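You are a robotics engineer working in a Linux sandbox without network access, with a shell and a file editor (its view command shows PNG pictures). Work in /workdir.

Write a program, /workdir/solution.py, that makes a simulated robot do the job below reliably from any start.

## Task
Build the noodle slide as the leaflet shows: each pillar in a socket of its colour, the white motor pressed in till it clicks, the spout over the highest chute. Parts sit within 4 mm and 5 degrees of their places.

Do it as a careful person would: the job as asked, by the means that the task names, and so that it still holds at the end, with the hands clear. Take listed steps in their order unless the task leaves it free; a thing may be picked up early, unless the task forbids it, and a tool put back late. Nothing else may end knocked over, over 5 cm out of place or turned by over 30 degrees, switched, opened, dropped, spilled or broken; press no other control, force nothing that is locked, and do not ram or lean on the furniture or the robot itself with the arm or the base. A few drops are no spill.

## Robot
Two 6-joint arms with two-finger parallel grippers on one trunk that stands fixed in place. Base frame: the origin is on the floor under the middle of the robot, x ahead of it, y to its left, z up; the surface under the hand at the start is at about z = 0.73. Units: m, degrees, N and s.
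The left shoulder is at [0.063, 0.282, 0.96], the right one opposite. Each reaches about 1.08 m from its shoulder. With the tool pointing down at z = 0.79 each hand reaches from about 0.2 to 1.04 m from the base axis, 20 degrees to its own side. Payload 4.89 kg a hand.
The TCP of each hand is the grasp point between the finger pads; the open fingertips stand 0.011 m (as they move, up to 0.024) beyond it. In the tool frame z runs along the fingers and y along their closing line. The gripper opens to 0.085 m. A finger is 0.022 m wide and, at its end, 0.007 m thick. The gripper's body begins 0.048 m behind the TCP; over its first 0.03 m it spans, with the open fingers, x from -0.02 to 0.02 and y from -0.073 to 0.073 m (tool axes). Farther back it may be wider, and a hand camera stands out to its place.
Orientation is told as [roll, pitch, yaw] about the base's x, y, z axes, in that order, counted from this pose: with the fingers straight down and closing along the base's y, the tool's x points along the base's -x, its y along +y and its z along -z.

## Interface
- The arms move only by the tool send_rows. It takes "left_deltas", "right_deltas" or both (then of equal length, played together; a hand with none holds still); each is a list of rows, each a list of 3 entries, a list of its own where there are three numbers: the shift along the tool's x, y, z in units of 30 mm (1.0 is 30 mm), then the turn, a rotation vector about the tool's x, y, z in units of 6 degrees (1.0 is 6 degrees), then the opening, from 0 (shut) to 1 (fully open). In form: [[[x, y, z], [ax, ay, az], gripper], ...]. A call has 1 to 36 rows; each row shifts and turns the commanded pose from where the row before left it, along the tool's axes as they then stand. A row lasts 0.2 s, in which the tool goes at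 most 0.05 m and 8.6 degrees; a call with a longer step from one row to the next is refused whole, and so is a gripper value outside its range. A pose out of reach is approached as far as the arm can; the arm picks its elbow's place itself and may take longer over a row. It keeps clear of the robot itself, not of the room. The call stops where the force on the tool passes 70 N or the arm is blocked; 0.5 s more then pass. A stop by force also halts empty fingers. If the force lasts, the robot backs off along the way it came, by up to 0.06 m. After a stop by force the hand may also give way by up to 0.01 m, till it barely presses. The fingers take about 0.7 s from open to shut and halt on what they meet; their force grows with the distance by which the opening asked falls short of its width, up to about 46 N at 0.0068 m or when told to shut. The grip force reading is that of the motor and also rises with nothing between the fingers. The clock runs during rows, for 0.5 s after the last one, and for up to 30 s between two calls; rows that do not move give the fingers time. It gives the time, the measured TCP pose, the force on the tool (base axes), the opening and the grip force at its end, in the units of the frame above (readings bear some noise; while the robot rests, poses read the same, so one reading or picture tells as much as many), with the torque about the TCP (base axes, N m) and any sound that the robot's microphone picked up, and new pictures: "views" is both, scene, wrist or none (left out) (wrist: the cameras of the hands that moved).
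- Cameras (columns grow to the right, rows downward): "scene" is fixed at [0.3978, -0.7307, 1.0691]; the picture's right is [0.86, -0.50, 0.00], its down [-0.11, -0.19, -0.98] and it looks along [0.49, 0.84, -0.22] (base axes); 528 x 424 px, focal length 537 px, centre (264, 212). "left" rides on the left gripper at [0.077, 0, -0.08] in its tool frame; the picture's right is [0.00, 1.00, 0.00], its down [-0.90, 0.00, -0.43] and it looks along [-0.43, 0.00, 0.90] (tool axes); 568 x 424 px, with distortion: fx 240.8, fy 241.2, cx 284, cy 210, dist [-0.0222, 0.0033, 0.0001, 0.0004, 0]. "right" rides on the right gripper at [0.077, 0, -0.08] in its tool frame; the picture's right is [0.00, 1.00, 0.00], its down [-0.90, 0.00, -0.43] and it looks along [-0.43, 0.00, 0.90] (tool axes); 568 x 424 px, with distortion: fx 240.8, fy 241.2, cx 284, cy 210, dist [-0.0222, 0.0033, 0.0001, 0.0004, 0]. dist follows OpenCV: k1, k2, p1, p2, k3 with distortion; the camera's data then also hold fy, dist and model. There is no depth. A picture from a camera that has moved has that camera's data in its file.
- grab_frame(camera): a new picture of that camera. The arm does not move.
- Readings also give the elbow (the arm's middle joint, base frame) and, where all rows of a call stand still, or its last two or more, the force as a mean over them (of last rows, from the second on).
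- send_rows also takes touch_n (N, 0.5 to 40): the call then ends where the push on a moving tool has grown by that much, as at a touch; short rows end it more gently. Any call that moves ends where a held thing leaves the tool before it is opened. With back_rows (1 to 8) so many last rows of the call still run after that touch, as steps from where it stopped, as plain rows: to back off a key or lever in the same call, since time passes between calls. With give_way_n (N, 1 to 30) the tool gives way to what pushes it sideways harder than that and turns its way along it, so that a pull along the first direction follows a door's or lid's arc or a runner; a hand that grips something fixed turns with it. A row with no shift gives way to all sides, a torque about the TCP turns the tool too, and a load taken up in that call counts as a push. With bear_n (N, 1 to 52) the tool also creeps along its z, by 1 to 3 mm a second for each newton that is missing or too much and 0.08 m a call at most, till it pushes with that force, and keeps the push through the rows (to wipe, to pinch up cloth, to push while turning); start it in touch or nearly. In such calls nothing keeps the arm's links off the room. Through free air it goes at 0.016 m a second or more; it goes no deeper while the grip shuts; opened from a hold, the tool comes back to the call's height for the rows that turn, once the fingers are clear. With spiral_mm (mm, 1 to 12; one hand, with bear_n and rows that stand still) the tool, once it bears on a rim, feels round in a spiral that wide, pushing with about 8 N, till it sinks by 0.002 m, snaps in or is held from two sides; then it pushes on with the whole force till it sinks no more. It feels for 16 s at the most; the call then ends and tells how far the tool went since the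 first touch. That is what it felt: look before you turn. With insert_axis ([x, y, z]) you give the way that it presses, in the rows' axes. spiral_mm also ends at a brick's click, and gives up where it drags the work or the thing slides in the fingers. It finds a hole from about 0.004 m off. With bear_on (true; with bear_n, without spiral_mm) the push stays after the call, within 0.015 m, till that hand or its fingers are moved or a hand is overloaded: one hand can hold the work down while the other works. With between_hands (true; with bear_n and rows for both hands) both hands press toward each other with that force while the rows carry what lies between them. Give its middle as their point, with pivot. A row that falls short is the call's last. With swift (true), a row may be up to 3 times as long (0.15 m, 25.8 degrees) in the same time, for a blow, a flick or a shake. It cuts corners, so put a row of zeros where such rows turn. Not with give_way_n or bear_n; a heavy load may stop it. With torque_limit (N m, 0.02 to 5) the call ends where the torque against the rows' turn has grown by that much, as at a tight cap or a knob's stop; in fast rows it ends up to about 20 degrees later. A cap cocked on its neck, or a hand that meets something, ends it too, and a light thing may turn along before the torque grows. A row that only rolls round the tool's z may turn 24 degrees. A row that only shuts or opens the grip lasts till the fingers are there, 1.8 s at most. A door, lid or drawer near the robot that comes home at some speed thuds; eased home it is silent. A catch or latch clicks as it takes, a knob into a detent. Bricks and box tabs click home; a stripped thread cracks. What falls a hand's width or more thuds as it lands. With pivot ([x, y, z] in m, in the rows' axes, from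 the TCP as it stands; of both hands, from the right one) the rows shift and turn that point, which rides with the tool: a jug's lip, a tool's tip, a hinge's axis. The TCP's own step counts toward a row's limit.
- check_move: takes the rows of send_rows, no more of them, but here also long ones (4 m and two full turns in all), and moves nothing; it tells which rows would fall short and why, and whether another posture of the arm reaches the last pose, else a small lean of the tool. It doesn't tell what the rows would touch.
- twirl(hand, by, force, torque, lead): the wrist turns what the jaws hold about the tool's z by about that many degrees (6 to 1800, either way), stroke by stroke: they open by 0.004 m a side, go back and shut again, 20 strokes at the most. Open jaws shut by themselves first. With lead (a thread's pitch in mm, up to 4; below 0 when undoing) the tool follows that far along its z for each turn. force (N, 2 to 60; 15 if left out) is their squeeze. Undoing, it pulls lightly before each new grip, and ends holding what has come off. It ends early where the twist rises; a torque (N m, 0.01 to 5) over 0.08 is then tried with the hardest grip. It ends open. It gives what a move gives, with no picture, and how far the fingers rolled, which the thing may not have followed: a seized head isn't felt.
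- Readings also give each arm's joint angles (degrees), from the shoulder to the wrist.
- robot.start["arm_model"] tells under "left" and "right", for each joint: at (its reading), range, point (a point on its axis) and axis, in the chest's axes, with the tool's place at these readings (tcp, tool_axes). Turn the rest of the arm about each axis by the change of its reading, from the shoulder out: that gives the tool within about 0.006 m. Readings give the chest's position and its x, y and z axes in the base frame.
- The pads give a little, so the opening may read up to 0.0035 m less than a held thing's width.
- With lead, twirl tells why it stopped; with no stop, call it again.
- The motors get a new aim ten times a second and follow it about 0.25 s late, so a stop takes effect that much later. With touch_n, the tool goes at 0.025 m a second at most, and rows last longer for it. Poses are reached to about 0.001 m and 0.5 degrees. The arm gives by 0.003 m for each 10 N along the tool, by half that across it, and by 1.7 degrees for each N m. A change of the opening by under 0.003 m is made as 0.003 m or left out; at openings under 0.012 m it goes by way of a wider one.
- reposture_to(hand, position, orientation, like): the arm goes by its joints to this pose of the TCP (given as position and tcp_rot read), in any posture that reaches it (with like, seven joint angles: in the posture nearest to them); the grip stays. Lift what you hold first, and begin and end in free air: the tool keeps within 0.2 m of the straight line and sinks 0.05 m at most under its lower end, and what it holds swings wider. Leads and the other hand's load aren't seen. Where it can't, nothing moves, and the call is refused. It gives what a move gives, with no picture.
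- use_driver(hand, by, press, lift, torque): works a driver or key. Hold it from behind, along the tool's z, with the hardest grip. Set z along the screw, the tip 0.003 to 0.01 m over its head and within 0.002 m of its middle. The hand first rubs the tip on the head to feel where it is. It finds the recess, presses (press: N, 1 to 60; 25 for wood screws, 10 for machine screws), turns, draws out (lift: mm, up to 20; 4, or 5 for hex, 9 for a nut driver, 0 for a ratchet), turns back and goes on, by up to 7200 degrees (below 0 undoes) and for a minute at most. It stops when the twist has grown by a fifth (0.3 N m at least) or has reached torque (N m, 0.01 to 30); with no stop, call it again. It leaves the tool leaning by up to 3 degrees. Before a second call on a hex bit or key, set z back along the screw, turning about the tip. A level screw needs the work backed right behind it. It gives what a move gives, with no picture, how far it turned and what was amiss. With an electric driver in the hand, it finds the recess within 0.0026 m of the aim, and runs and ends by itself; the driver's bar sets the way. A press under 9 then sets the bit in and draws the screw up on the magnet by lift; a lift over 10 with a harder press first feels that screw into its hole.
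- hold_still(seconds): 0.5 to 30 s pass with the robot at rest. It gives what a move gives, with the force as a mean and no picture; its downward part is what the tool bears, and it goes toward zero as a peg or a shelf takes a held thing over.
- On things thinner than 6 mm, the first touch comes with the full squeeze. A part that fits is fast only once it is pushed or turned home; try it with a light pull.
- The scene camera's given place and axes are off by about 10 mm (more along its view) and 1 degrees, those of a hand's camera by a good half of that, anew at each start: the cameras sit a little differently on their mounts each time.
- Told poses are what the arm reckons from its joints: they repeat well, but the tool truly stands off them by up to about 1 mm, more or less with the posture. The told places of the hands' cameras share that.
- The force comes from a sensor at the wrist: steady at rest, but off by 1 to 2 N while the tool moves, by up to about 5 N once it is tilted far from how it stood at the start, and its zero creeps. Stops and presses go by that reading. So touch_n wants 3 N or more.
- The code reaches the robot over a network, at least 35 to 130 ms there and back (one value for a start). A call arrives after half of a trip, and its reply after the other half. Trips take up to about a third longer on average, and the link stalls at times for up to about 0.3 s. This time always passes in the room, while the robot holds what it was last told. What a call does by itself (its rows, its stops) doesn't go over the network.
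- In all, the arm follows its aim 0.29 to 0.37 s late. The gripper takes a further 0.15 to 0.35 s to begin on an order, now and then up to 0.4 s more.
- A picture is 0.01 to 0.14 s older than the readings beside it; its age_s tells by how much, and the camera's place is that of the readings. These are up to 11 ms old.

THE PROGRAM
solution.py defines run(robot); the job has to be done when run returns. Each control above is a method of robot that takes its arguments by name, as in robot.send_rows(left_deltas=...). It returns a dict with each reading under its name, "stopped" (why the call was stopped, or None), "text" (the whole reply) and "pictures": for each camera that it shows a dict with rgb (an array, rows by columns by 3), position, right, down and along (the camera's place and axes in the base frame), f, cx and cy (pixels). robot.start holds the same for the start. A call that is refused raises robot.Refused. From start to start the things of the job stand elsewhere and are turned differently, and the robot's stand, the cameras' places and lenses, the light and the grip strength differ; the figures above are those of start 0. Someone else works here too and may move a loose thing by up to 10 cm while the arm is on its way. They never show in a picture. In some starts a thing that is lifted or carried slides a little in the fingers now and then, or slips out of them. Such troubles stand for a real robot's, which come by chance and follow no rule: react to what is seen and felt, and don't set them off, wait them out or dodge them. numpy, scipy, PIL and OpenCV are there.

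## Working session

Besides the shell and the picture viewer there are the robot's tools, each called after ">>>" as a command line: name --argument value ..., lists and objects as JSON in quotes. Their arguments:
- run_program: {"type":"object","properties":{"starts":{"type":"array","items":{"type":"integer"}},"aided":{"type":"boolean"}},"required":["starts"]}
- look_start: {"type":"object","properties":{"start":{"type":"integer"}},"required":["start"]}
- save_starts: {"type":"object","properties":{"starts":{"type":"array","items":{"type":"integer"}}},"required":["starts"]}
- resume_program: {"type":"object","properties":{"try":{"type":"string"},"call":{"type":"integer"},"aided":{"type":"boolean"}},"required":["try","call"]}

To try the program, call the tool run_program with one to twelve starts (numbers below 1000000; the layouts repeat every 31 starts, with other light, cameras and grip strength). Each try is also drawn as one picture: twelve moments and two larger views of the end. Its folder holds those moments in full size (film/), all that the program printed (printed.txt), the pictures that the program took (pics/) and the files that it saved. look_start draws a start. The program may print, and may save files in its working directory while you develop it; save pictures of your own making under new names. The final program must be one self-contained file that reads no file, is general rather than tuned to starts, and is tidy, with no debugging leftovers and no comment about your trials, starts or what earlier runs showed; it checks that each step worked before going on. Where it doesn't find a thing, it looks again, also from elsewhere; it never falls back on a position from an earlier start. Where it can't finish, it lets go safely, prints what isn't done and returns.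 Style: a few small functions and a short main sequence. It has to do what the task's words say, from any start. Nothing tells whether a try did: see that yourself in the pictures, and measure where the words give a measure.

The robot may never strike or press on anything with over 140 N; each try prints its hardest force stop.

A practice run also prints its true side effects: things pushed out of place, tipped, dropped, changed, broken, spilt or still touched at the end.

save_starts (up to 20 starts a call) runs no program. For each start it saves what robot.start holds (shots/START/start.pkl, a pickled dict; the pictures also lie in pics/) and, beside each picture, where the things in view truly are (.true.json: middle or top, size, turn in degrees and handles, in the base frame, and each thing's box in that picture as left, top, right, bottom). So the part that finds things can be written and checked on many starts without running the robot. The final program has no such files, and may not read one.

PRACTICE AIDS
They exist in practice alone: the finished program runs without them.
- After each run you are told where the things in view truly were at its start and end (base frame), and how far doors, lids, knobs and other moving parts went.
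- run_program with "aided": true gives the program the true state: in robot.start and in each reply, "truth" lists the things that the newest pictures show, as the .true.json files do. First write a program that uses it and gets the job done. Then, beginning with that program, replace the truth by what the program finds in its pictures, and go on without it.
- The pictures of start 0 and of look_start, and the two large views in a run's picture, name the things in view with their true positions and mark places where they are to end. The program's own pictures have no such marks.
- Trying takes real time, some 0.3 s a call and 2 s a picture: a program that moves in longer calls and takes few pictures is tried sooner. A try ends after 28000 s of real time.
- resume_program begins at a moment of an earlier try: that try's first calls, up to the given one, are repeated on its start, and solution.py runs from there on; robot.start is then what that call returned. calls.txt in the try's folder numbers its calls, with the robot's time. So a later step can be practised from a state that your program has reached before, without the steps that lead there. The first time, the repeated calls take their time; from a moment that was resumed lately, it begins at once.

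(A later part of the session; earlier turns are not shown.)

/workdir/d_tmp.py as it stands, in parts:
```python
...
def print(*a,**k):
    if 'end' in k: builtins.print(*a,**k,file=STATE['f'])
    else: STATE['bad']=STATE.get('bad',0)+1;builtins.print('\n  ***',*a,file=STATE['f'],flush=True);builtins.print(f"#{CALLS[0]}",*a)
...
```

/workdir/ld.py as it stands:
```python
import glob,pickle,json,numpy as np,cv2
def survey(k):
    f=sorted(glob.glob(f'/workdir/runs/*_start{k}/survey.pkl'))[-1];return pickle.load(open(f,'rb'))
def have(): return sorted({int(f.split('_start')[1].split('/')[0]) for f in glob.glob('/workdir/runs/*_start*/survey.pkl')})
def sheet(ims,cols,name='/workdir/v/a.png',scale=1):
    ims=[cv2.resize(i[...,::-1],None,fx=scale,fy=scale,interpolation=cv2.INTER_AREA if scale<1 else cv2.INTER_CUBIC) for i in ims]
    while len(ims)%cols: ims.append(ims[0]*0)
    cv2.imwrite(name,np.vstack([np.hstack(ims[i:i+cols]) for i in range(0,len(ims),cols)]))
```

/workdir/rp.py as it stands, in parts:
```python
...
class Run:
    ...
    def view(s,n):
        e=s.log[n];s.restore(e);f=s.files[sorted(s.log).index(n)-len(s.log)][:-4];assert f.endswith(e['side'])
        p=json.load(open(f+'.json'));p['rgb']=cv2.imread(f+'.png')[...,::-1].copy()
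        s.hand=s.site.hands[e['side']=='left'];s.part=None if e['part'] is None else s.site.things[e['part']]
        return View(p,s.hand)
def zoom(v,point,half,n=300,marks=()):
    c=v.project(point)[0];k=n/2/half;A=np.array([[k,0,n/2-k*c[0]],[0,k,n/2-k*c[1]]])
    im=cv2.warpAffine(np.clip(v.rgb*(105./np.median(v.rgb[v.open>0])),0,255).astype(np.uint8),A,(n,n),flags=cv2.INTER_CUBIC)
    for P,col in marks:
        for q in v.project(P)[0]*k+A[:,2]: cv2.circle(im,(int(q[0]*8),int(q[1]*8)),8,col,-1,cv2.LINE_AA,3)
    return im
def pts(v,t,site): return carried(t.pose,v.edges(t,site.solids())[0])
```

```bash
cd /workdir; cat src/h_site.py src/i_work.py
```

```text
# ---------------------------------------------------------------- the table and what is known of it

SURE = 0.3


class Site:
    """The hands and the things, and ways to get about and look at them."""

    def __init__(self, robot):
        self.hands = [Hand(robot, side) for side in ("right", "left")]
        self.kit, self.dice = make_kit(), np.random.default_rng(0)
        self.tub = self.kit["tub"][0]
        self.racks = [make_rack("pillar rack", (-254, -115, 0), (26, 115, RACK_TOP), RACK_HOLES, -164),
                      make_rack("chute rack", (-130, -75, 0), (130, 75, CHUTE_RACK_TOP), CHUTE_HOLES, 130)]
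        self.things = [thing for group in self.kit.values() for thing in group] + self.racks
        self.area, self.lost, self.unsure = None, [], []

    def solids(self, *but):
        return [TABLE] + solids_of(self.things, *but)

    def loose(self):
        return [thing for thing in self.things if isinstance(thing, Part) and thing.pose is not None and thing.carrier is None]

    def obstacles(self, hand, *but):
        other = self.hands[hand is self.hands[0]]
        ghosts = [solid for thing in self.things if thing.pose is None for solid in thing.ghost]
        return self.solids(hand.held, *but) + ghosts + [rod(130, -30, 500, "any", shifted(np.eye(4), other.home[:3, 3]))]

    def clicked(self):
        return any(hand.clicked for hand in self.hands)

    def headroom(self):
        """A block that stands for everything whose place is not known."""
        tops = [carried(rest, thing.points)[:, 2].max() for thing in self.things if thing.pose is None or thing in self.unsure
                for rest in ([thing.local] if thing.carrier is self.tub else thing.rests)]
        return TABLE._replace(high=TABLE.high + max(tops + [0.055]) * UP)

    def free_spots(self, part, turn):
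        """Places of the table and of the racks where the part has room when it rests turned in this way."""
        outline = carried(turn, part.hull[::3, :3]) - carried(turn, part.middle) * (1, 1, 0)
        found = []
        for rack in [None] + [rack for rack in self.racks if rack.pose is not None]:
            board, = posed(rack.pose, [rack.bare]) if rack else [self.area]
            across = 0.8 * outline @ board.pose[:3, :3]
            low, high = board.low - across.min(0), board.high - across.max(0)
            if (low < high)[:2].all():
                grid = carried(board.pose, np.mgrid[low[0]:high[0]:0.02, low[1]:high[1]:0.02, :1].reshape(3, -1).T + board.high[2] * UP)
                found += zip(grid, distance(grid[:, None] + outline, solids_of(self.things, part, rack), 0.07).min(1))
        spots = []
        for spot, gap in sorted(found, key=lambda pair: length(pair[0][:2] - (0.65, 0)) - 8 * pair[1]):
            if gap > 0.025 and len(spots) < 10 and all(length(spot - other) > 0.09 for other in spots):
                spots.append(spot)
        return [spot + turn[2, 3] * UP - turn[:3, :3] @ part.middle * (1, 1, 0) for spot in spots]

    def fall_risk(self, part, tools):
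        """How bad a fall of the held part would be at each pose of the tool: worse from high up and near the table's edge."""
        centres = carried(tools @ part.local, part.middle)[:, 0]
        inside = np.minimum(centres - self.area.low, self.area.high - centres)[:, :2].min(1)
        return 0.3 + 5 * (centres[:, 2] - TABLE_Z) + 12 * np.maximum(0.1 - inside, 0)

    def travel(self, hand, goal, opening=None):
        """Takes the hand to the goal, with the other hand out of the way."""
        other = self.hands[hand is self.hands[0]]
        if goal is not hand.home and length(other.pose[:3, 3] - other.home[:3, 3]) > 0.02:
            self.travel(other, other.home)
        solids, block, hull = self.obstacles(hand), self.headroom(), hand.hull()
        if opening is not None and opening < hand.width:
            hand.set_fingers(opening)
            hull = hand.hull()
        if room(hand.arm, hand.arm.joints(np.array([hand.pose, goal])), hull, [block]).min() > 0:
            solids.append(block)
        risk = functools.partial(self.fall_risk, hand.held) if hand.held else None
        hand.follow(route(hand.arm, hand.pose, goal, hull, solids, self.dice, risk))
        if opening is not None:
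            hand.set_fingers(opening)

    def look(self, hands, points, away, earlier, but=(), ceiling=None):
        """A new picture of the points, from a side that the earlier ones lack; by the first hand that can take it."""
        cameras = viewpoints(points.mean(0), away)
        for hand in hands:
            costs, joints = view_costs(hand, cameras, points, self.solids(hand.held, *but), earlier)
            hull = hand.hull() if hand.held else np.vstack([hand.hull(), guarded_hull(FULL_OPENING)])
            solids = self.obstacles(hand) + [ceiling or self.headroom()]
            order = np.argsort(costs)[:np.isfinite(costs).sum()]
            for batch in np.split(order, range(60, len(order), 60)):
                roomy = batch[room(hand.arm, joints[batch], hull, solids) > 0.015]
                if len(roomy):
                    self.travel(hand, hand.arm.chain(joints[roomy[0]])[0], None if hand.held else FULL_OPENING)
                    return hand.picture()
        raise Trouble("no place to look from")

    def look_at(self, hands, thing, away, earlier):
        low = TABLE._replace(high=TABLE.high + 0.06 * UP)
        points = carried(thing.pose, thing.points[thing.points @ thing.pose[2, :3] >= thing.middle @ thing.pose[2, :3]][::3])
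        return self.look(hands, points, away, earlier, [thing], low)

    def look_round(self, hands, place, away, views, count=1):
        """Adds pictures of a place and its surroundings to the views, as far as they can be had."""
        for _ in range(count):
            with contextlib.suppress(Trouble):
                views.append(self.look(hands, place + 0.09 * RING[::4], away, views))

    def nearest_hands(self, place):
        return sorted(self.hands, key=lambda hand: hand.held is not None or length(hand.pose[:3, 3] - place) / FAR)

    def sweep(self, hand, places, away, views):
        for x, y in places:
            if (y > 0.08) == (hand.side == "left"):
                self.look_round([hand], (x, y, TABLE_Z + 0.03), away, views)

    def calibrate(self, hand, views):
        """Finds how the hand's camera really sits, from its pictures of the tub."""
        own = [view for view in views if view.hand is hand]
        return fit(self.tub, own, self.solids(self.tub), LEVEL_DOUBT, (16, 10, 6, 4, 3, 2, 2), hand=hand) > 0.5

    def get_acquainted(self, start):
        """Finds the tub from high up, tunes both cameras on it and then finds everything else."""
        views = [View(start["pictures"][hand.side], hand) for hand in self.hands]
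        for hand in self.hands:
            hand.move(shifted(hand.pose, max(1.07 - hand.pose[2, 3], 0) * UP), 0.03)
        for hand in self.hands * 3:
            self.sweep(hand, [(0.75, 0.4), (0.8, 0.12), (0.75, -0.3), (0.8, 0.0)], 0.36, views)
            if self.tub.pose is None:
                search([self.tub], views, [], least=0.1)
            if self.tub.pose is not None:
                self.look_round([hand], self.tub.pose[:3, 3] + 0.04 * UP, 0.3, views, 3)
                hand.tuned = self.calibrate(hand, views)
                if not hand.tuned:
                    hand.mount, self.tub.pose = CAMERA_MOUNT, None
            if self.tub.pose is not None and all(hand.tuned for hand in self.hands):
                break
        else:
            raise Trouble("the tub was not found")
        self.take_stock(views, ("leaflet", "black", "blue", "white"))
        views = self.survey(views)
        for hand in self.hands:
            self.calibrate(hand, views)
        self.mark_area()

    def mark_area(self):
        """Notes the part of the table that is known to be there, as things stand on it."""
        points = np.vstack([thing.centre if isinstance(thing, Part) else carried(thing.pose, thing.points)
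                            for thing in self.things if thing.pose is not None]) / MM
        self.area = box((*points.min(0)[:2], 0), (*points.max(0)[:2], TABLE_Z / MM), "board")

    def confirm(self, things, views):
        """Fits the things that stand free to the pictures, and gives up those that are not where they were."""
        for thing in things:
            if thing.pose is not None and thing.carrier is None:
                others = self.solids(thing)
                thing.merit = settle(thing, facing(views, thing, others), others, thing.doubt)
                if thing.merit < SURE:
                    self.lose(thing)

    def take_stock(self, views, kinds, fallen=False):
        """Searches the pictures for all things of these kinds whose places they do not bear out."""
        self.confirm([thing for kind in kinds for thing in self.kit[kind]] + self.racks, views)
        for kind in kinds:
            search([thing for thing in self.kit[kind] if thing.local is None], views, self.solids(), fallen)

    def survey(self, views=(), fallen=False):
        """Looks the whole table over, from new sides each time, until nothing is missing."""
        views = list(views)
        places = [(x, y) for x, ys in ((0.62, (-0.05, -0.38, 0.2, 0.5)), (0.97, (-0.4, -0.08, 0.5, 0.2))) for y in ys]
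        for attempt in range(3):
            for hand in sorted(self.hands, key=lambda hand: -length(hand.pose[:3, 3] - hand.home[:3, 3])):
                self.sweep(hand, places, 0.27, views)
            self.take_stock(views, self.kit, fallen or attempt > 0)
            self.unsure = []
            doubtful = [part for part in self.loose() if part.merit < SURE]
            for part in doubtful:
                self.look_round(self.nearest_hands(part.centre), part.centre, 0.17, views, 3)
            if doubtful:
                self.take_stock(views, self.kit, fallen or attempt > 0)
            if all(thing.pose is not None for thing in self.things if thing not in self.racks):
                break
        self.find_racks(views)
        self.lost = []
        return views

    def lose(self, thing):
        """Gives up the thing's pose. Till it is found, the arms keep clear of where it stood with all that it carries."""
        thing.last_seen, thing.ghost = thing.pose, solids_of([other for other in self.things if thing in (other, other.carrier)])
        if thing.carrier in self.hands:
            thing.last_seen, thing.ghost = shifted(thing.pose, (TABLE_Z - thing.pose[2, 3]) * UP), []
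            thing.carrier.held = None
        thing.pose = None
        self.lost.append(thing)

    def find(self, thing):
        """Looks for a lost thing, first round where it was last and then all over, as others may have moved too."""
        views, self.unsure = [], self.loose()
        if thing.last_seen is not None:
            place = carried(thing.last_seen, thing.middle)[0]
            self.look_round(self.nearest_hands(place), place, 0.22, views, 4)
            turned = thing.last_seen @ spins(1 if thing.round or not views else 72)
            thing.last_seen = max(turned, key=lambda pose: merit(thing.moved(pose), views, self.solids(thing)))
            thing.pose = None if isinstance(thing, Part) else thing.last_seen
        self.survey(views, fallen=True)

    def find_racks(self, views):
        for rack, kinds, feet in zip(self.racks, (("riser", *SOCKETS), ("chute",)), ([0], [-0.035, 0.035])):
            if rack.pose is None:
                standing = [thing for kind in kinds for thing in self.kit[kind] if thing.pose is not None and thing.carrier is None]
                feet = [carried(thing.pose, np.array([x, 0, 0]))[0] for thing in standing for x in feet]
                find_rack(rack, np.array(feet), views, self.solids())


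# ---------------------------------------------------------------- choosing the next move

REGRASP_FEE = 8
WAYS = [(slack, direct) for direct in (True, False) for slack in SLACKS[:2]] + [(slack, False, True) for slack in SLACKS[1:]]
Move = namedtuple("Move", "part hand grip width slack tool target")  # grip: the tool on the part; tool: its pose at the target


class Seat:
    """A place for a part: a point (mm) of one or two things, or of the table, and a way to be turned there."""

    def __init__(self, bases, point, turn=np.eye(4), guide=None, final=False):
        self.bases, self.point, self.turn, self.guide, self.final = bases, np.array(point) * MM, turn, guide, final

    @property
    def pose(self):
        if any(thing.pose is None for thing in self.bases):
            raise Trouble("what it goes on is not found")
        pose = self.turn.copy() if self.guide is None else self.guide.pose @ self.turn
        pose[:3, 3] = np.mean([carried(base.pose, self.point)[0] for base in self.bases] or [self.point], 0)
        return pose

    def goal(self, part):
        """The seated pose that is nearest to the part's own."""
        pose = self.pose
        if part.round:
            x, y = part.pose[:3, 0] @ pose[:3, :2] + (part.pose[:3, 1] @ pose[:3, 1::-1]) * (1, -1)
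            pose = pose @ frame(turn=np.degrees(np.arctan2(y, x)) * UP)
        return pose

    def miss(self, part):
        """How far the part is off this seat, in mm and in degrees."""
        goal = self.goal(part)
        return length(part.centre - carried(goal, part.middle)[0]) / MM, length(turn_between(goal, part.pose))


def stations(site, part, seat):
    """Groups of places where the part may be set down for a while: holes that it fits, then the bare table."""
    turns = spins(1 if part.round else 12)
    holes = [([rack], place) for rack in site.racks if rack.pose is not None for place, radius in rack.holes if radius == part.foot]
    if part.name == "spout" and seat:
        holes += [([post], (0, 0, PILLAR_LENGTH["black"] + 5)) for post in site.kit["black"]
                  if post.pose is not None and distance(post.pose[:3, 3] + 0.01 * UP, site.racks[0].solids) == 0]
        holes.append((seat.bases, seat.point / MM))
    seats = [Seat(bases, np.array(place) - (0, 0, 24 * (part.foot > 6)), turn) for bases, place in holes for turn in turns]
    if part.name == "chute" and site.racks[1].pose is not None:
        seats = [Seat(site.racks[1:], (x, 0, CHUTE_RACK_TOP), frame(turn=turn * UP), site.racks[1]) for x in CHUTE_ROWS for turn in (-90, 90)]
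    yield [station for station in seats
           if distance(carried(station.pose, part.hull[:, :3]), solids_of(site.things, part, *station.bases), 0.01).min() > 0.006]
    for rest in part.parks:
        yield [Seat([], spot / MM, turn) for turn in (turns if rest[2, 2] > 0.99 else spins(8)) @ rest for spot in site.free_spots(part, turn)]


def options(site, part, pose, grips, slack, solids=None):
    """The costs of the grips by hand and, if the part is round, by its turn; and the poses of the tool."""
    poses = pose @ spins(24 if part.round else 1)
    costs = [grip_costs(hand.arm, part, poses, grips, slack, solids or site.obstacles(hand, part)) for hand in site.hands]
    return np.array(costs), poses[:, None] @ grips["pose"]


def spare_grips(site, part, slack, solids=None):
    """The usual grips and some odd ones that can take the part where it is."""
    grips = part.odd_grips(site.dice)
    costs = [grip_costs(hand.arm, part, part.pose[None], grips, slack, solids or site.obstacles(hand, part))[0] for hand in site.hands]
    return np.concatenate([part.grips] + [part.fitting(grips[cost < np.inf][:100])[:20] for cost in costs])


def plan(site, part, seat, slack, direct=True, odd=False):
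    """The first move of the cheapest way to bring the part to its seat, straight or by way of stations; or None."""
    grips = spare_grips(site, part, slack) if odd and not part.carrier else part.grips
    if part.carrier in site.hands:
        grips = np.append(np.array((np.linalg.inv(part.local), part.carrier.span, np.inf), GRIP), grips)
        take, starts = np.full((2, 1, len(grips)), np.inf), (part.pose @ grips["pose"])[None]
        take[site.hands.index(part.carrier), 0, 0] = 0
    else:
        take, starts = options(site, part, part.pose, grips, slack)
        take += grips["fee"]
    places, found = [], []
    for group in itertools.chain([[seat]], [] if direct else stations(site, part, seat)):
        places += group
        found += [options(site, part, place.pose, grips, slack) for place in group]
        costs, to_go = np.array([cost.min(1) for cost, _ in found]), np.full((len(places), 1, 1), np.inf)
        if np.isinf(take.min() + costs[0].min()):
            break
        to_go[0] = 0
        for _ in range(2):
            to_go[1:] = REGRASP_FEE + (costs[1:] + grips["fee"] + (costs + to_go).min(0)).min((1, 2), keepdims=True)
        totals = take.min(1) + costs + to_go
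        if totals.min() < np.inf:
            place, side, grip = np.unravel_index(totals.argmin(), totals.shape)
            start, (cost, tools) = starts[take[side, :, grip].argmin(), grip], found[place]
            return Move(part, site.hands[side], np.linalg.inv(part.pose) @ start, grips["width"][grip], slack,
                        tools[cost[side, :, grip].argmin(), grip], places[place])
    return None


def next_move(site, part, seat):
    """The simplest plan there is for filling the seat, or None. Loose twins stand in for each other: fallen and far ones first."""
    twins = [part] + [thing for thing in site.loose() if thing.name == part.name and thing is not part and not part.carrier]
    poses = sorted((twin.pose for twin in twins), key=lambda pose: -pose[0, 3])
    for way, first in sorted(itertools.product(WAYS, range(len(twins))), key=lambda pair: poses[pair[1]][2, 2] > 0.98):
        for twin, pose in zip(twins, poses[first:] + poses[:first]):
            twin.pose = pose
        move = plan(site, part, seat, *way)
        if move:
            return move
    return None


def parking(site, part):
    """A move that sets a held part down anywhere."""
    for station in itertools.chain.from_iterable(stations(site, part, None)):
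        for slack in SLACKS:
            move = plan(site, part, station, slack)
            if move:
                return move
    raise Trouble("no place to set it down")


def clearing(site, part, seat):
    """A move that puts aside a loose part which keeps the arms from this one or from its seat."""
    loose = [thing for thing in site.loose() if thing is not part]
    for pose, slack in itertools.product((seat.pose, part.pose), SLACKS):
        costs, tools = options(site, part, pose, part.grips, slack, site.solids(part, *loose))
        blocked = np.array([np.isinf(options(site, part, pose, part.grips, slack, thing.solids)[0]) for thing in loose])
        totals = costs + part.grips["fee"] + 2 * REGRASP_FEE * blocked.sum(0)
        side, turn, grip = np.unravel_index(totals.argmin(), totals.shape)
        for thing in sorted(itertools.compress(loose, blocked[..., side, turn, grip] & (totals.min() < np.inf)), key=lambda thing: -thing.centre[2]):
            for station in itertools.chain.from_iterable(stations(site, thing, None)):
                cost = tool_costs(site.hands[side].arm, tools[turn, [grip]], part.grips["width"][grip], slack,
                                  part.depth + LIFT, posed(station.pose, thing.shape))
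                move = cost[0] < costs[side, turn, grip] + 0.1 and plan(site, thing, station, SLACKS[0])
                if move:
                    return move
    raise Trouble("no grip reaches both the part and its seat")


def choose(site, part, seat):
    """The move that comes next in bringing the part to its seat."""
    held = next((hand.held for hand in site.hands if hand.held), None)
    move = next_move(site, part, seat) if held in (None, part) else None
    return move or (parking(site, held) if held else clearing(site, part, seat))


def leaflet_steps(site):
    """The parts and their seats, in the leaflet's order."""
    kit, tub = site.kit, site.tub
    (lower, upper), (post,) = kit["riser"], kit["black"]
    steps = [(kit["basket"][0], [tub], (*BASKET_RING, TUB_FLOOR), 0), (kit["motor"][0], [tub], (*MOTOR_RING, TUB_FLOOR), 0)]
    for (colour, flow), chute in zip(FLOW.items(), kit["chute"]):
        steps += [(pillar, [tub], (*place, TUB_FLOOR), 0) for pillar, place in zip(kit[colour], SOCKETS[colour])]
        steps.append((chute, kit[colour], (0, 0, PILLAR_LENGTH[colour]), flow))
    steps += [(lower, kit["motor"], (0, 0, 50), 0), (upper, [lower], (0, 0, 100), 0), (kit["spout"][0], [upper], (0, 0, 100), 0),
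              (post, [tub], (*SOCKETS["black"][0], TUB_FLOOR), 0), (kit["dish"][0], [post], (0, 0, PILLAR_LENGTH["black"]), 0)]
    return [(part, Seat(bases, point, frame(turn=turn * UP), tub, final=True)) for part, bases, point, turn in steps]
```

```bash
cd /workdir; sed -n 55,100p runs/023_start85/log.txt; cat rp.py t44.py d_run.py
```

```text
#447 995s riser l22/22 [ 847.9 -125.8  798.3]  ght#450:62/1.2/0d f6:0.7 ght#454:58/0.2/0d f30:0.8 hold#457:54/0.5/0.4d w27.5 
    put hold#459:45/0.1/0.0d tub:58/0.2 mot:54/0.2 f14:5.6 tub:58/0.3 mot:53/0.3 ted#469:55/0.5/1d miss0.5/0.8 miss561.3/0.1 
#469 1044s riser l38/38 [ 847.7 -245.8  798.7]  ght#471:56/2.0/0d f6:0.7 ght#475:53/0.2/0d f30:0.5 hold#478:51/0.2/0.2d w27.5 
    put hold#480:48/0.2/-0.0d tub:48/0.5 ris:65/0.6 f14:5.6 tub:49/0.1 ris:59/0.3 ted#490:57/1.1/0d miss1.1/0.2 miss692.6/173.5 
#490 1092s spout r50/40 [ 643.7 -306.6  740.7] STATION ght#494:64/0.3/0d f6:1.1 ght#497:60/0.2/0d f30:0.3 hold#502:49/0.4/0.4d w27.5 
    put SLID#504:42/9.5/6.0d bla:64/0.6 SLID#507:42/9.1/-6.7d bla:70/0.1 hold#510:40/0.3/1.2d bla:67/0.3 f14:4.8 bla:74/0.4 ted#518:39/1.8/3d miss1.8/3.0 miss380.9/113.5 
#518 1153s spout l45/45 [ 900.6 -113.   985.9]  ght#521:44/5.6/1d f6:1.1 ght#525:35/1.5/1d f30:0.2 SLID#530:45/2.0/-3.2d w27.5 
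    put hold#532:39/0.1/-0.1d ris:62/0.9 f14:5.6 ris:53/0.6 ted#541:32/0.5/0d miss0.5/0.4 miss294.2/0.2 
#541 1201s black pillar r30/30 [ 923.8 -126.2  854.4]  ght#545:65/0.6/0d f6:0.7 ght#548:64/0.3/0d f30:0.5 hold#553:62/0.6/0.1d w23.6 
    put hold#555:57/0.3/0.1d tub:63/0.7 f14:5.7 tub:59/0.3 ted#564:57/0.4/0d miss0.4/0.2 miss431.7/0.4 
#564 1252s dish r30/30 [ 987.7 -175.   748.7]  ght#567:75/0.5/0d f6:0.6 ght#571:74/0.7/0d f30:0.9 SLID#575:68/6.4/-0.8d w54.7 
    put hold#577:66/0.4/-0.0d tub:63/0.3 bla:62/0.2 f14:18.5 bear12 [-0.9  0.5 -0.1] F [-0.7  0.4  8.5] hold#587:68/1.5/0.1d SLID#589:61/3.4/0.5d tub:60/0.4 bla:62/0.3 SLID#592:67/5.8/-1.5d tub:61/0.2 bla:61/0.4 hold#594:66/0.5/-0.2d tub:60/0.1 bla:60/0.4 f14:17.7 bear12 [-1.  -6.2  0. ] F [-0.6  0.6  7.8] SLID#604:68/3.3/1.2d 
  *** dish: it does not go in

    put hold#607:66/0.3/0.1d tub:64/0.2 bla:62/0.4 f14:18.8 bear12 [-0.4 -0.9 -0.1] F [-0.9  0.7  6.6] hold#617:68/0.9/-0.2d hold#619:66/0.5/0.1d tub:60/0.3 bla:59/0.3 f14:18.4 bear12 [ 5.7 -1.3  0.5] F [-1.3  0.6  8. ] hold#629:65/0.4/-0.4d 
  *** dish: it does not go in

    put hold#632:67/0.4/0.4d tub:62/0.2 bla:64/0.4 f14:18.4 bear12 [-0.6  1.4  0. ] F [-1.1 -0.4  9.4] hold#643:68/1.0/0.1d hold#645:66/0.7/0.0d tub:60/0.2 bla:57/0.5 f14:18.5 bear12 [-1.4 -5.9  0. ] F [-1.2  0.5  8.7] hold#654:68/0.5/-0.1d 
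  *** dish: it does not go in

    put hold#657:67/0.3/0.1d tub:62/0.4 bla:62/0.3 f14:18.6 bear12 [-0.5 -0.2 -0.1] F [-1.1  0.3  7.7] hold#666:68/0.4/0.1d hold#668:67/0.5/0.0d tub:61/0.4 bla:60/0.5 f14:18.6 bear12 [ 0.2 -5.2 -0.3] F [-0.9  0.6  7.7] hold#679:68/0.1/-0.2d 
  *** dish: it does not go in

    put hold#682:67/0.2/0.2d tub:63/0.1 bla:64/0.2 f14:18.2 bear12 [-0.2 -0.1 -0.1] F [-1.   0.2  8.6] hold#692:67/0.3/-0.1d hold#694:68/0.5/0.2d tub:60/0.3 bla:59/0.5 f14:18.4 bear12 [-0.1 -4.7  0.1] F [-0.8  1.   8.5] hold#705:68/0.6/-0.1d 
  *** dish: it does not go in

    put 
  *** enough

  *** cpu 144 real 2870 MB 232
"""replay: site state and view at a picture of a logged run"""
from core import *
import pickle,json,glob,sys,time
from ld import sheet
from t10 import overlay
np.set_printoptions(precision=2,suppress=True,linewidth=190)
class Rob:
    class Refused(Exception): pass
class Run:
    def __init__(s,name):
        s.dir=glob.glob(f'/workdir/runs/{name}')[0];D=pickle.load(open(s.dir+'/log.pkl','rb'));s.log={e['n']:e for e in D['log']};s.start=D['start'];s.marks=D['marks']
        s.files=sorted(glob.glob(s.dir+'/pics/*.png'),key=lambda f:int(f.split('/')[-1].split('_')[0]));r=Rob();r.start=s.start;s.site=Site(r)
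    def restore(s,e):
        site=s.site;site.area=Solid(*e['area']) if isinstance(e['area'],tuple) else None
        for h,d in zip(site.hands,e['hands']): h.__dict__.update({k:v for k,v in d.items()});h.tints=list(d['tints']);h.held=None
        for t,(loc,c) in zip(site.things,e['things']):
            t.local=loc;t.carrier=None if c is None else site.tub if c=='tub' else site.hands[c=='left']
            if c in('left','right'): t.carrier.held=t
    def view(s,n):
        e=s.log[n];s.restore(e);f=s.files[sorted(s.log).index(n)-len(s.log)][:-4];assert f.endswith(e['side'])
        p=json.load(open(f+'.json'));p['rgb']=cv2.imread(f+'.png')[...,::-1].copy()
        s.hand=s.site.hands[e['side']=='left'];s.part=None if e['part'] is None else s.site.things[e['part']]
        return View(p,s.hand)
def zoom(v,point,half,n=300,marks=()):
    c=v.project(point)[0];k=n/2/half;A=np.array([[k,0,n/2-k*c[0]],[0,k,n/2-k*c[1]]])
    im=cv2.warpAffine(np.clip(v.rgb*(105./np.median(v.rgb[v.open>0])),0,255).astype(np.uint8),A,(n,n),flags=cv2.INTER_CUBIC)
    for P,col in marks:
        for q in v.project(P)[0]*k+A[:,2]: cv2.circle(im,(int(q[0]*8),int(q[1]*8)),8,col,-1,cv2.LINE_AA,3)
    return im
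def pts(v,t,site): return carried(t.pose,v.edges(t,site.solids())[0])
from rp import *
ims=[]
for a in sys.argv[1:]:
    run,ns=a.split(':');R=Run(run)
    for n in map(int,ns.split(',')):
        v=R.view(n);t=R.part;s=R.site
        if t.pose is None: continue
        b=s.kit['black'][0]
        m=[(pts(v,t,s),(255,0,0))]+([(pts(v,b,s),(0,255,255))] if b.pose is not None else [])
        ims+= [zoom(v,t.centre,70,330),zoom(v,t.centre,70,330,m)]
        print(n,t.name,'merit %.2f agree %.2f'%(merit(t,[v],s.solids(t)),agreement(t,[v],s.solids(t)) or 0))
sheet(ims,4)
import pickle,time,resource,sys
np.set_printoptions(precision=1,suppress=True,linewidth=200)
class Enough(Exception): pass
G=globals();LOG=[];STATE={};CALLS=[0]
def wrap(owner,name):
    def deco(f):
        old=getattr(owner,name) if owner else G[name]
        new=lambda *a,**k:f(old,*a,**k)
        setattr(owner,name,new) if owner else G.__setitem__(name,new)
    return deco
def say(*a): print(*a,end=' ',flush=True)
def snap(site):
    return dict(things=[(t.local,None if t.carrier is None else getattr(t.carrier,'side','tub')) for t in site.things],area=site.area and tuple(site.area),
      hands=[dict(mount=h.mount,pose=h.pose,width=h.width,opening=h.opening,span=h.span,slack=h.slack,tints=[np.median(np.vstack(h.tints[:9]),0)[None]]*9 if h.tints else []) for h in site.hands])
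TOLD=set()
def compare(truth,held=False):
    site=STATE['site']
    if site.area is None: return
    for t in truth:
        kind=next((k for k in('tub','chute','riser','basket','red','yellow','white','blue','black','motor','spout','dish') if k in t['name']),None)
        c=np.array(t['centre']);D=[(length(x.centre-c),x) for x in site.kit.get(kind,[]) if x.pose is not None]
        d,x=min(D,key=lambda q:q[0]) if D else (1,None)
        key=(kind,*(c*100).round())
        if d>(.003 if held else .005) and key not in TOLD and held==(x is not None and x.carrier in site.hands): TOLD.add(key);say(f"\n  TRUTH#{CALLS[0]} {kind}",c*1e3,f"tilt{t['tilt']} off",'-' if x is None else (x.centre-c)*1e3)
@wrap(Hand,'picture')
def _(old,h):
    r=h.robot.grab_frame(camera=h.side);p=r['pictures'][h.side];CALLS[0]+=1;v=View(p,h);v.n=CALLS[0];compare(r.get('truth') or [])
    LOG.append(dict(n=v.n,truth=r.get('truth'),side=h.side,fn=sys._getframe(2).f_code.co_name,part=STATE.get('part'),**snap(STATE['site'])));return v
@wrap(Hand,'read')
def _(old,h,r):
    old(h,r)
    if r is h.robot.start: return
    CALLS[0]+=1;STATE['t']=r['time_s']
    if r['time_s']>2200 or STATE.get('bad',0)>6: raise Enough
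    if r['stopped'] and 'as was asked' not in r['stopped']: say(f"\n  !#{CALLS[0]}",r['stopped'][:150],'F',h.force,'w',round(h.width*1e3,1))
    if 'heard' in r['text']: say(f"<#{CALLS[0]}",r['text'][r['text'].index('heard'):].split('\n')[0][:60],'>')
@wrap(None,'settle')
def _(old,t,V,*a):
    p=t.pose;m=old(t,V,*a);fn=sys._getframe(2).f_code.co_name
    if fn in('sight','check_seated'): say(f"{fn[-3:]}#{V[-1].n}:{m*100:.0f}/{length(carried(p,t.middle)-t.centre)[0]*1e3:.1f}/{length(turn_between(p,t.pose)):.0f}d")
    if fn=='look_over': say(f"\n  OVER {t.name[:3]}:{m*100:.0f}/{length(carried(p,t.middle)-t.centre)[0]*1e3:.1f}/{length(turn_between(p,t.pose)):.0f}d/n{sum(len(v.edges(t,STATE['site'].solids())[0]) for v in V)}")
    if fn=='check_bases': say(f"tub:{m*100:.0f}/{length((t.pose-p)[:3,3])*1e3:.1f}")
    return m
@wrap(None,'fit')
def _(old,t,V,*a,**k):
    p=t.pose;m=old(t,V,*a,**k);fn=sys._getframe(2).f_code.co_name
    if fn=='check_bases' and m>0: say(f"{t.name[:3]}:{m*100:.0f}/{length((t.pose-p)[:3,3])*1e3:.1f}")
    return m
@wrap(None,'check_hold')
def _(old,site,h,v,**k):
    t=h.held;p=t.local;old(site,h,v,**k);d=t.local@np.linalg.inv(p);a=turn_between(np.eye(4),d)[1]
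    say(f"{'SLID' if length(d[:3,3])>.003 or abs(a)>2 else 'hold'}#{v.n}:{merit(t,[v],site.solids(t))*100:.0f}/{length(d[:3,3])*1e3:.1f}/{a:.1f}d");compare(LOG[-1]['truth'] or [],True)
@wrap(Hand,'feel')
def _(old,h,g,f,s):
    r=old(h,g,f,s);say(f"f{f}:{r*1e3:.1f}");return r
@wrap(Hand,'bear_down')
def _(old,h,f,*a,**k):
    p=h.pose;old(h,f,*a,**k);say(f"bear{f}",(h.pose-p)[:3,3]*1e3,'F',h.force)
@wrap(Seat,'miss')
def _(old,s,p):
    r=old(s,p);say('miss%.1f/%.1f'%r);return r
@wrap(None,'take')
def _(old,site,m):
    part=m.part
    STATE['part']=site.things.index(part);STATE.setdefault('marks',{})[CALLS[0]]=snap(site)
    say(f"\n#{CALLS[0]} {STATE['t']:.0f}s {part.name} {m.hand.side[0]}{angle((part.pose@m.grip)[:3,2],-UP):.0f}/{angle(m.tool[:3,2],-UP):.0f}",part.centre*1e3,'' if m.target.final else 'STATION');old(site,m);say('w%.1f'%(m.hand.width*1e3))
@wrap(None,'put')
def _(old,site,m): say('\n    put');old(site,m)
@wrap(Site,'find')
def _(old,site,t):
    t0=time.process_time();STATE['marks'][CALLS[0]]=snap(site);old(site,t);TOLD.clear();STATE['marks'][CALLS[0]]=snap(site)
    say(f"\n  FIND#{CALLS[0]} {t.name}",t.pose is not None and (t.centre*1e3,round(angle(t.pose[:3,2],UP)),round(t.merit,2)),'cpu',round(time.process_time()-t0))
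@wrap(Site,'get_acquainted')
def _(old,site,start):
    STATE['site']=site;old(site,start)
    pickle.dump([(t.name,t.pose) for t in site.things],open('lay.pkl','wb'))
    say(*[f"{t.name[:3]}{int(getattr(t,'merit',0)*100) if t.pose is not None else '--'}" for t in site.things])
_run=run
import builtins
def print(*a,**k):
    if 'end' in k: builtins.print(*a,**k,file=STATE['f'])
    else: STATE['bad']=STATE.get('bad',0)+1;builtins.print('\n  ***',*a,file=STATE['f'],flush=True);builtins.print(f"#{CALLS[0]}",*a)
def run(robot):
    STATE['f']=open('log.txt','w');t0=time.time()
    try: _run(robot)
    except Enough: print('enough')
    finally:
        pickle.dump(dict(log=LOG,marks=STATE.get('marks'),start={k:v for k,v in robot.start.items() if k!='pictures'}),open('log.pkl','wb'))
        print('cpu',round(time.process_time()),'real',round(time.time()-t0),'MB',resource.getrusage(0).ru_maxrss//1024)
```

```bash
cd /workdir; python t44.py 023_start85:577,589,594,607,617,619; cat runs/023_start85/printed.txt | tail -50; ls runs/023_start85; grep -n "TRUTH" runs/023_start85/log.txt
```

```text
577 dish merit 0.66 agree 0.73
589 dish merit 0.66 agree 0.73
594 dish merit 0.66 agree 0.72
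607 dish merit 0.66 agree 0.73
617 dish merit 0.68 agree 0.85
619 dish merit 0.67 agree 0.72
#45 basket: it is not where it was
#382 blue pillar: forced alarm
#605 dish: it does not go in
#630 dish: it does not go in
#655 dish: it does not go in
#680 dish: it does not go in
#706 dish: it does not go in
#707 enough
#707 cpu 144 real 2870 MB 232
calls.txt
film
film.png
lay.pkl
log.pkl
log.txt
pics
printed.txt
solution.py
3:  TRUTH#45 basket [718. 687. 750.] tilt0 off [  8.6 -67.8   0.6] ght#45:0/0.9/0d 
12:  TRUTH#148 red [ 887. -330.  801.] tilt1 off [ 2.9  0.7 -1.5] w23.6 
14:  TRUTH#153 red [813. 240. 795.] tilt0 off [ 2.8  1.6 -0.9] tub:77/0.2 f14:4.7 tub:78/0.3 ted#161:58/0.6/0d miss0.6/0.4 miss567.7/0.2 
37:  TRUTH#385 tub [839. 184. 748.] tilt0 off - 
38:  TRUTH#385 blue [916. 105. 837.] tilt0 off [ 7.8 69.4  0.5] 
39:  TRUTH#385 white [856.  66. 814.] tilt0 off - 
40:  TRUTH#385 white [787.  75. 814.] tilt0 off - 
41:  TRUTH#385 chute [839.  69. 903.] tilt0 off [ -93.3  400.  -134.4] 
42:  TRUTH#385 yellow [748. 134. 790.] tilt0 off - 
43:  TRUTH#385 yellow [756. 204. 790.] tilt0 off - 
44:  TRUTH#385 chute [750. 151. 856.] tilt0 off [ -4.3 318.  -87.4] 
45:  TRUTH#385 red [816. 242. 767.] tilt0 off - 
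46:  TRUTH#385 red [886. 235. 767.] tilt0 off - 
47:  TRUTH#385 chute [833. 240. 809.] tilt0 off [-87.3 229.  -40.4] 
48:  TRUTH#385 basket [938. 229. 762.] tilt0 off - 
```

View /workdir/v/a.png

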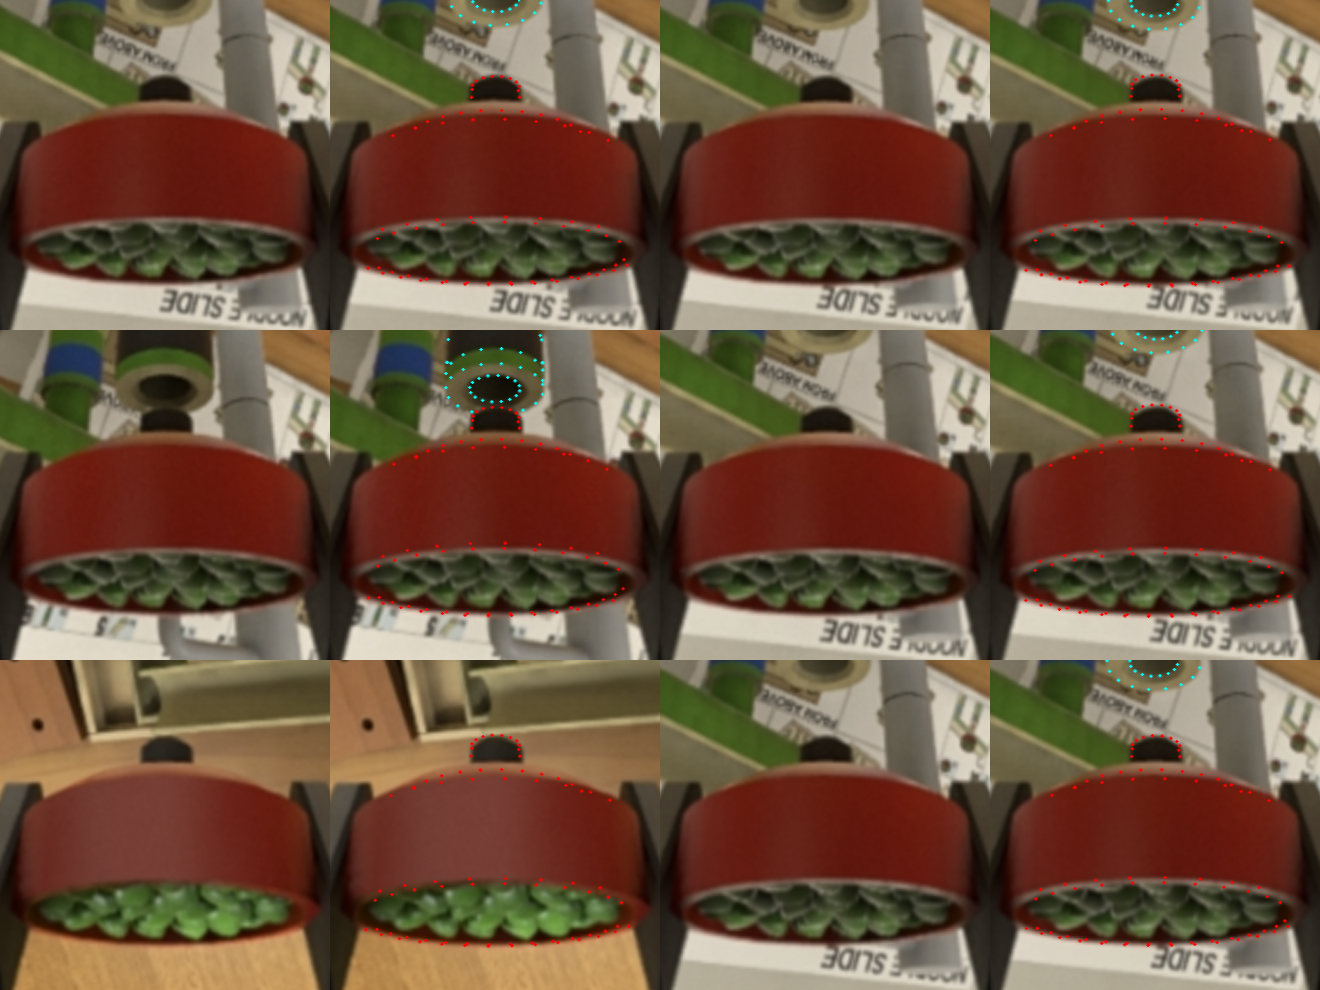

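```bash
cd /workdir; cat > /tmp/a.py <<'E'
from rp import *
R=Run('023_start85');ims=[]
for n in (567,571,575,594):
    v=R.view(n);t=R.part;s=R.site
    if n==571:
        pass
    b=s.kit['black'][0]
    m=[(pts(v,t,s),(255,255,0))]+([(pts(v,b,s),(0,255,255))] if b.pose is not None else [])
    ims+= [zoom(v,t.centre,75,660,m)]
    print(n,t.local if t.carrier else np.linalg.inv(R.hand.pose)@t.pose)
sheet(ims,2)
E
PYTHONPATH=. python /tmp/a.py; ls runs/023_start85/film; grep -n "" runs/023_start85/calls.txt | sed -n 575,590p | cut -c1-300
```

```text
00_0s.png
01_44s.png
02_101s.png
03_183s.png
04_262s.png
05_421s.png
06_583s.png
07_900s.png
08_1058s.png
09_1238s.png
10_1530s.png
11_1707s.png
575:575 1274.5 s grab_frame
576:576 1280.1 s send_rows
577:577 1280.2 s grab_frame
578:578 1282.8 s send_rows
579:579 1285.8 s send_rows
580:580 1303.1 s send_rows
581:581 1304.2 s send_rows
582:582 1305.3 s send_rows
583:583 1306.4 s send_rows
584:584 1308.7 s send_rows
585:585 1308.8 s grab_frame
586:586 1314.6 s send_rows
587:587 1314.7 s grab_frame
588:588 1321.1 s send_rows
589:589 1321.2 s grab_frame
590:590 1323.9 s send_rowsTraceback (most recent call last):
  File "/tmp/a.py", line 1, in <module>
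    from rp import *
  File "/workdir/rp.py", line 2, in <module>
    from core import *
  File "/workdir/core.py", line 8, in <module>
    import cv2
ModuleNotFoundError: No module named 'cv2'
```

View /workdir/v/a.png

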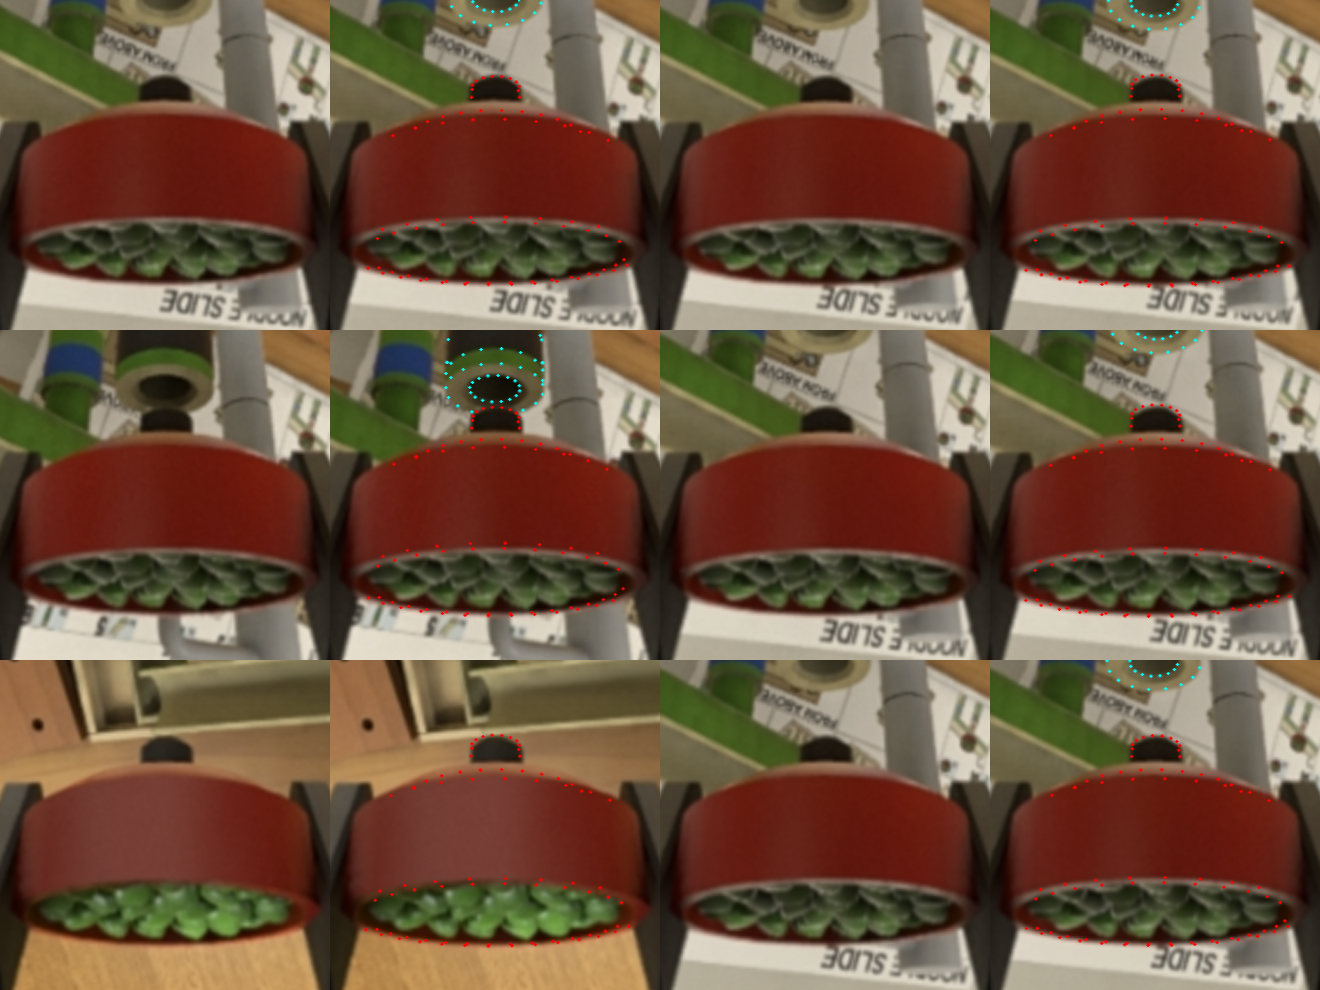

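View /workdir/runs/023_start85/film.png

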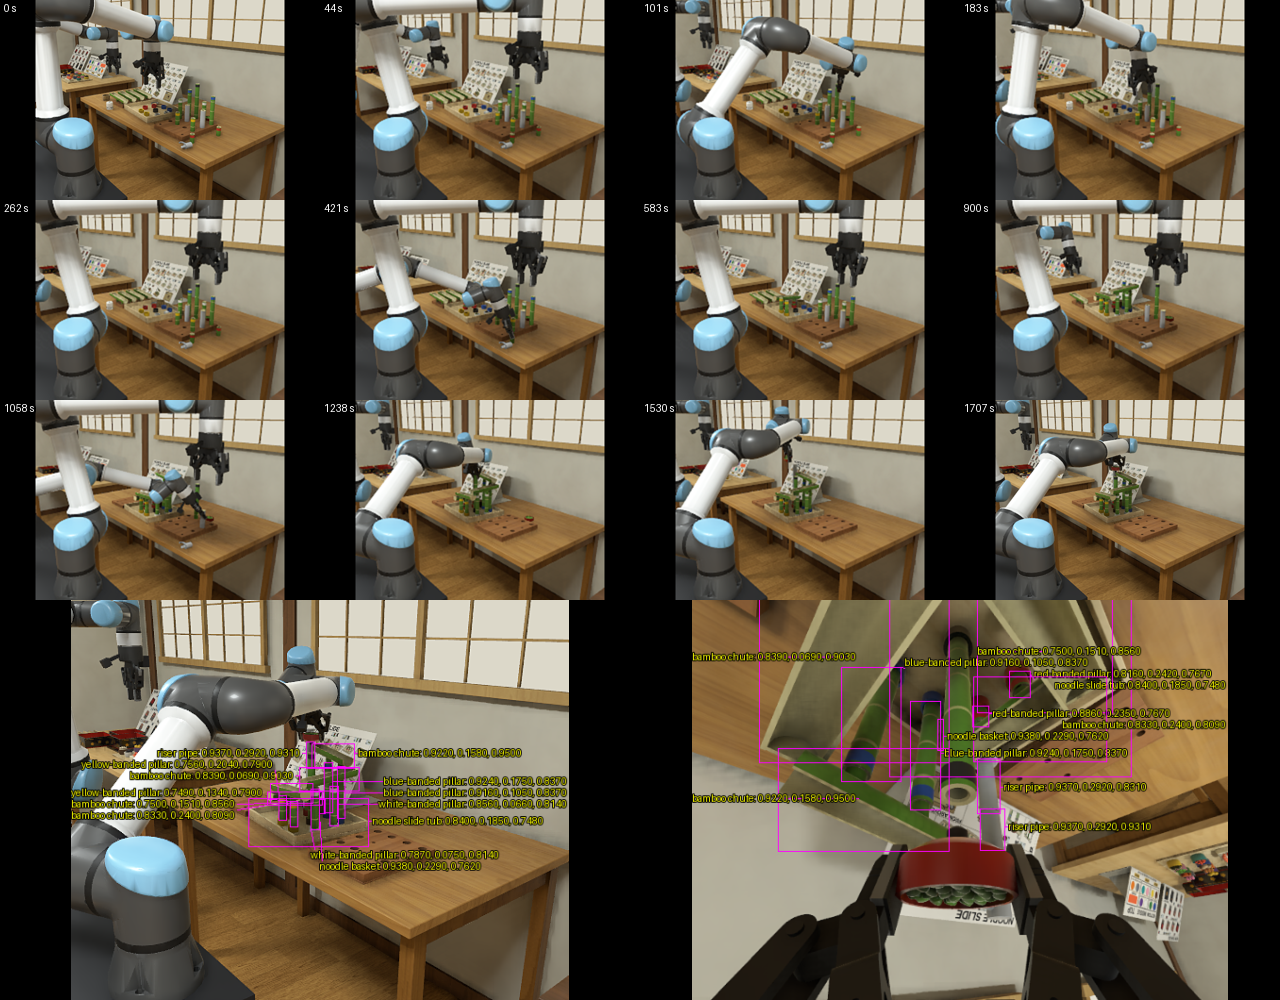

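```bash
cd /workdir; cp /tmp/a.py t64.py; python t64.py
```

```text
567 [[-0.84 -0.23 -0.49  0.01]
 [-0.26  0.97  0.   -0.  ]
 [ 0.48  0.13 -0.87  0.07]
 [ 0.    0.    0.    1.  ]]
571 [[-0.84 -0.22 -0.5   0.01]
 [-0.26  0.97  0.    0.  ]
 [ 0.48  0.13 -0.87  0.01]
 [ 0.    0.    0.    1.  ]]
575 [[-0.84 -0.22 -0.5   0.01]
 [-0.26  0.97  0.    0.  ]
 [ 0.48  0.13 -0.87  0.01]
 [ 0.    0.    0.    1.  ]]
594 [[-0.85 -0.23 -0.47  0.  ]
 [-0.26  0.97  0.   -0.  ]
 [ 0.46  0.12 -0.88  0.02]
 [ 0.    0.    0.    1.  ]]
```

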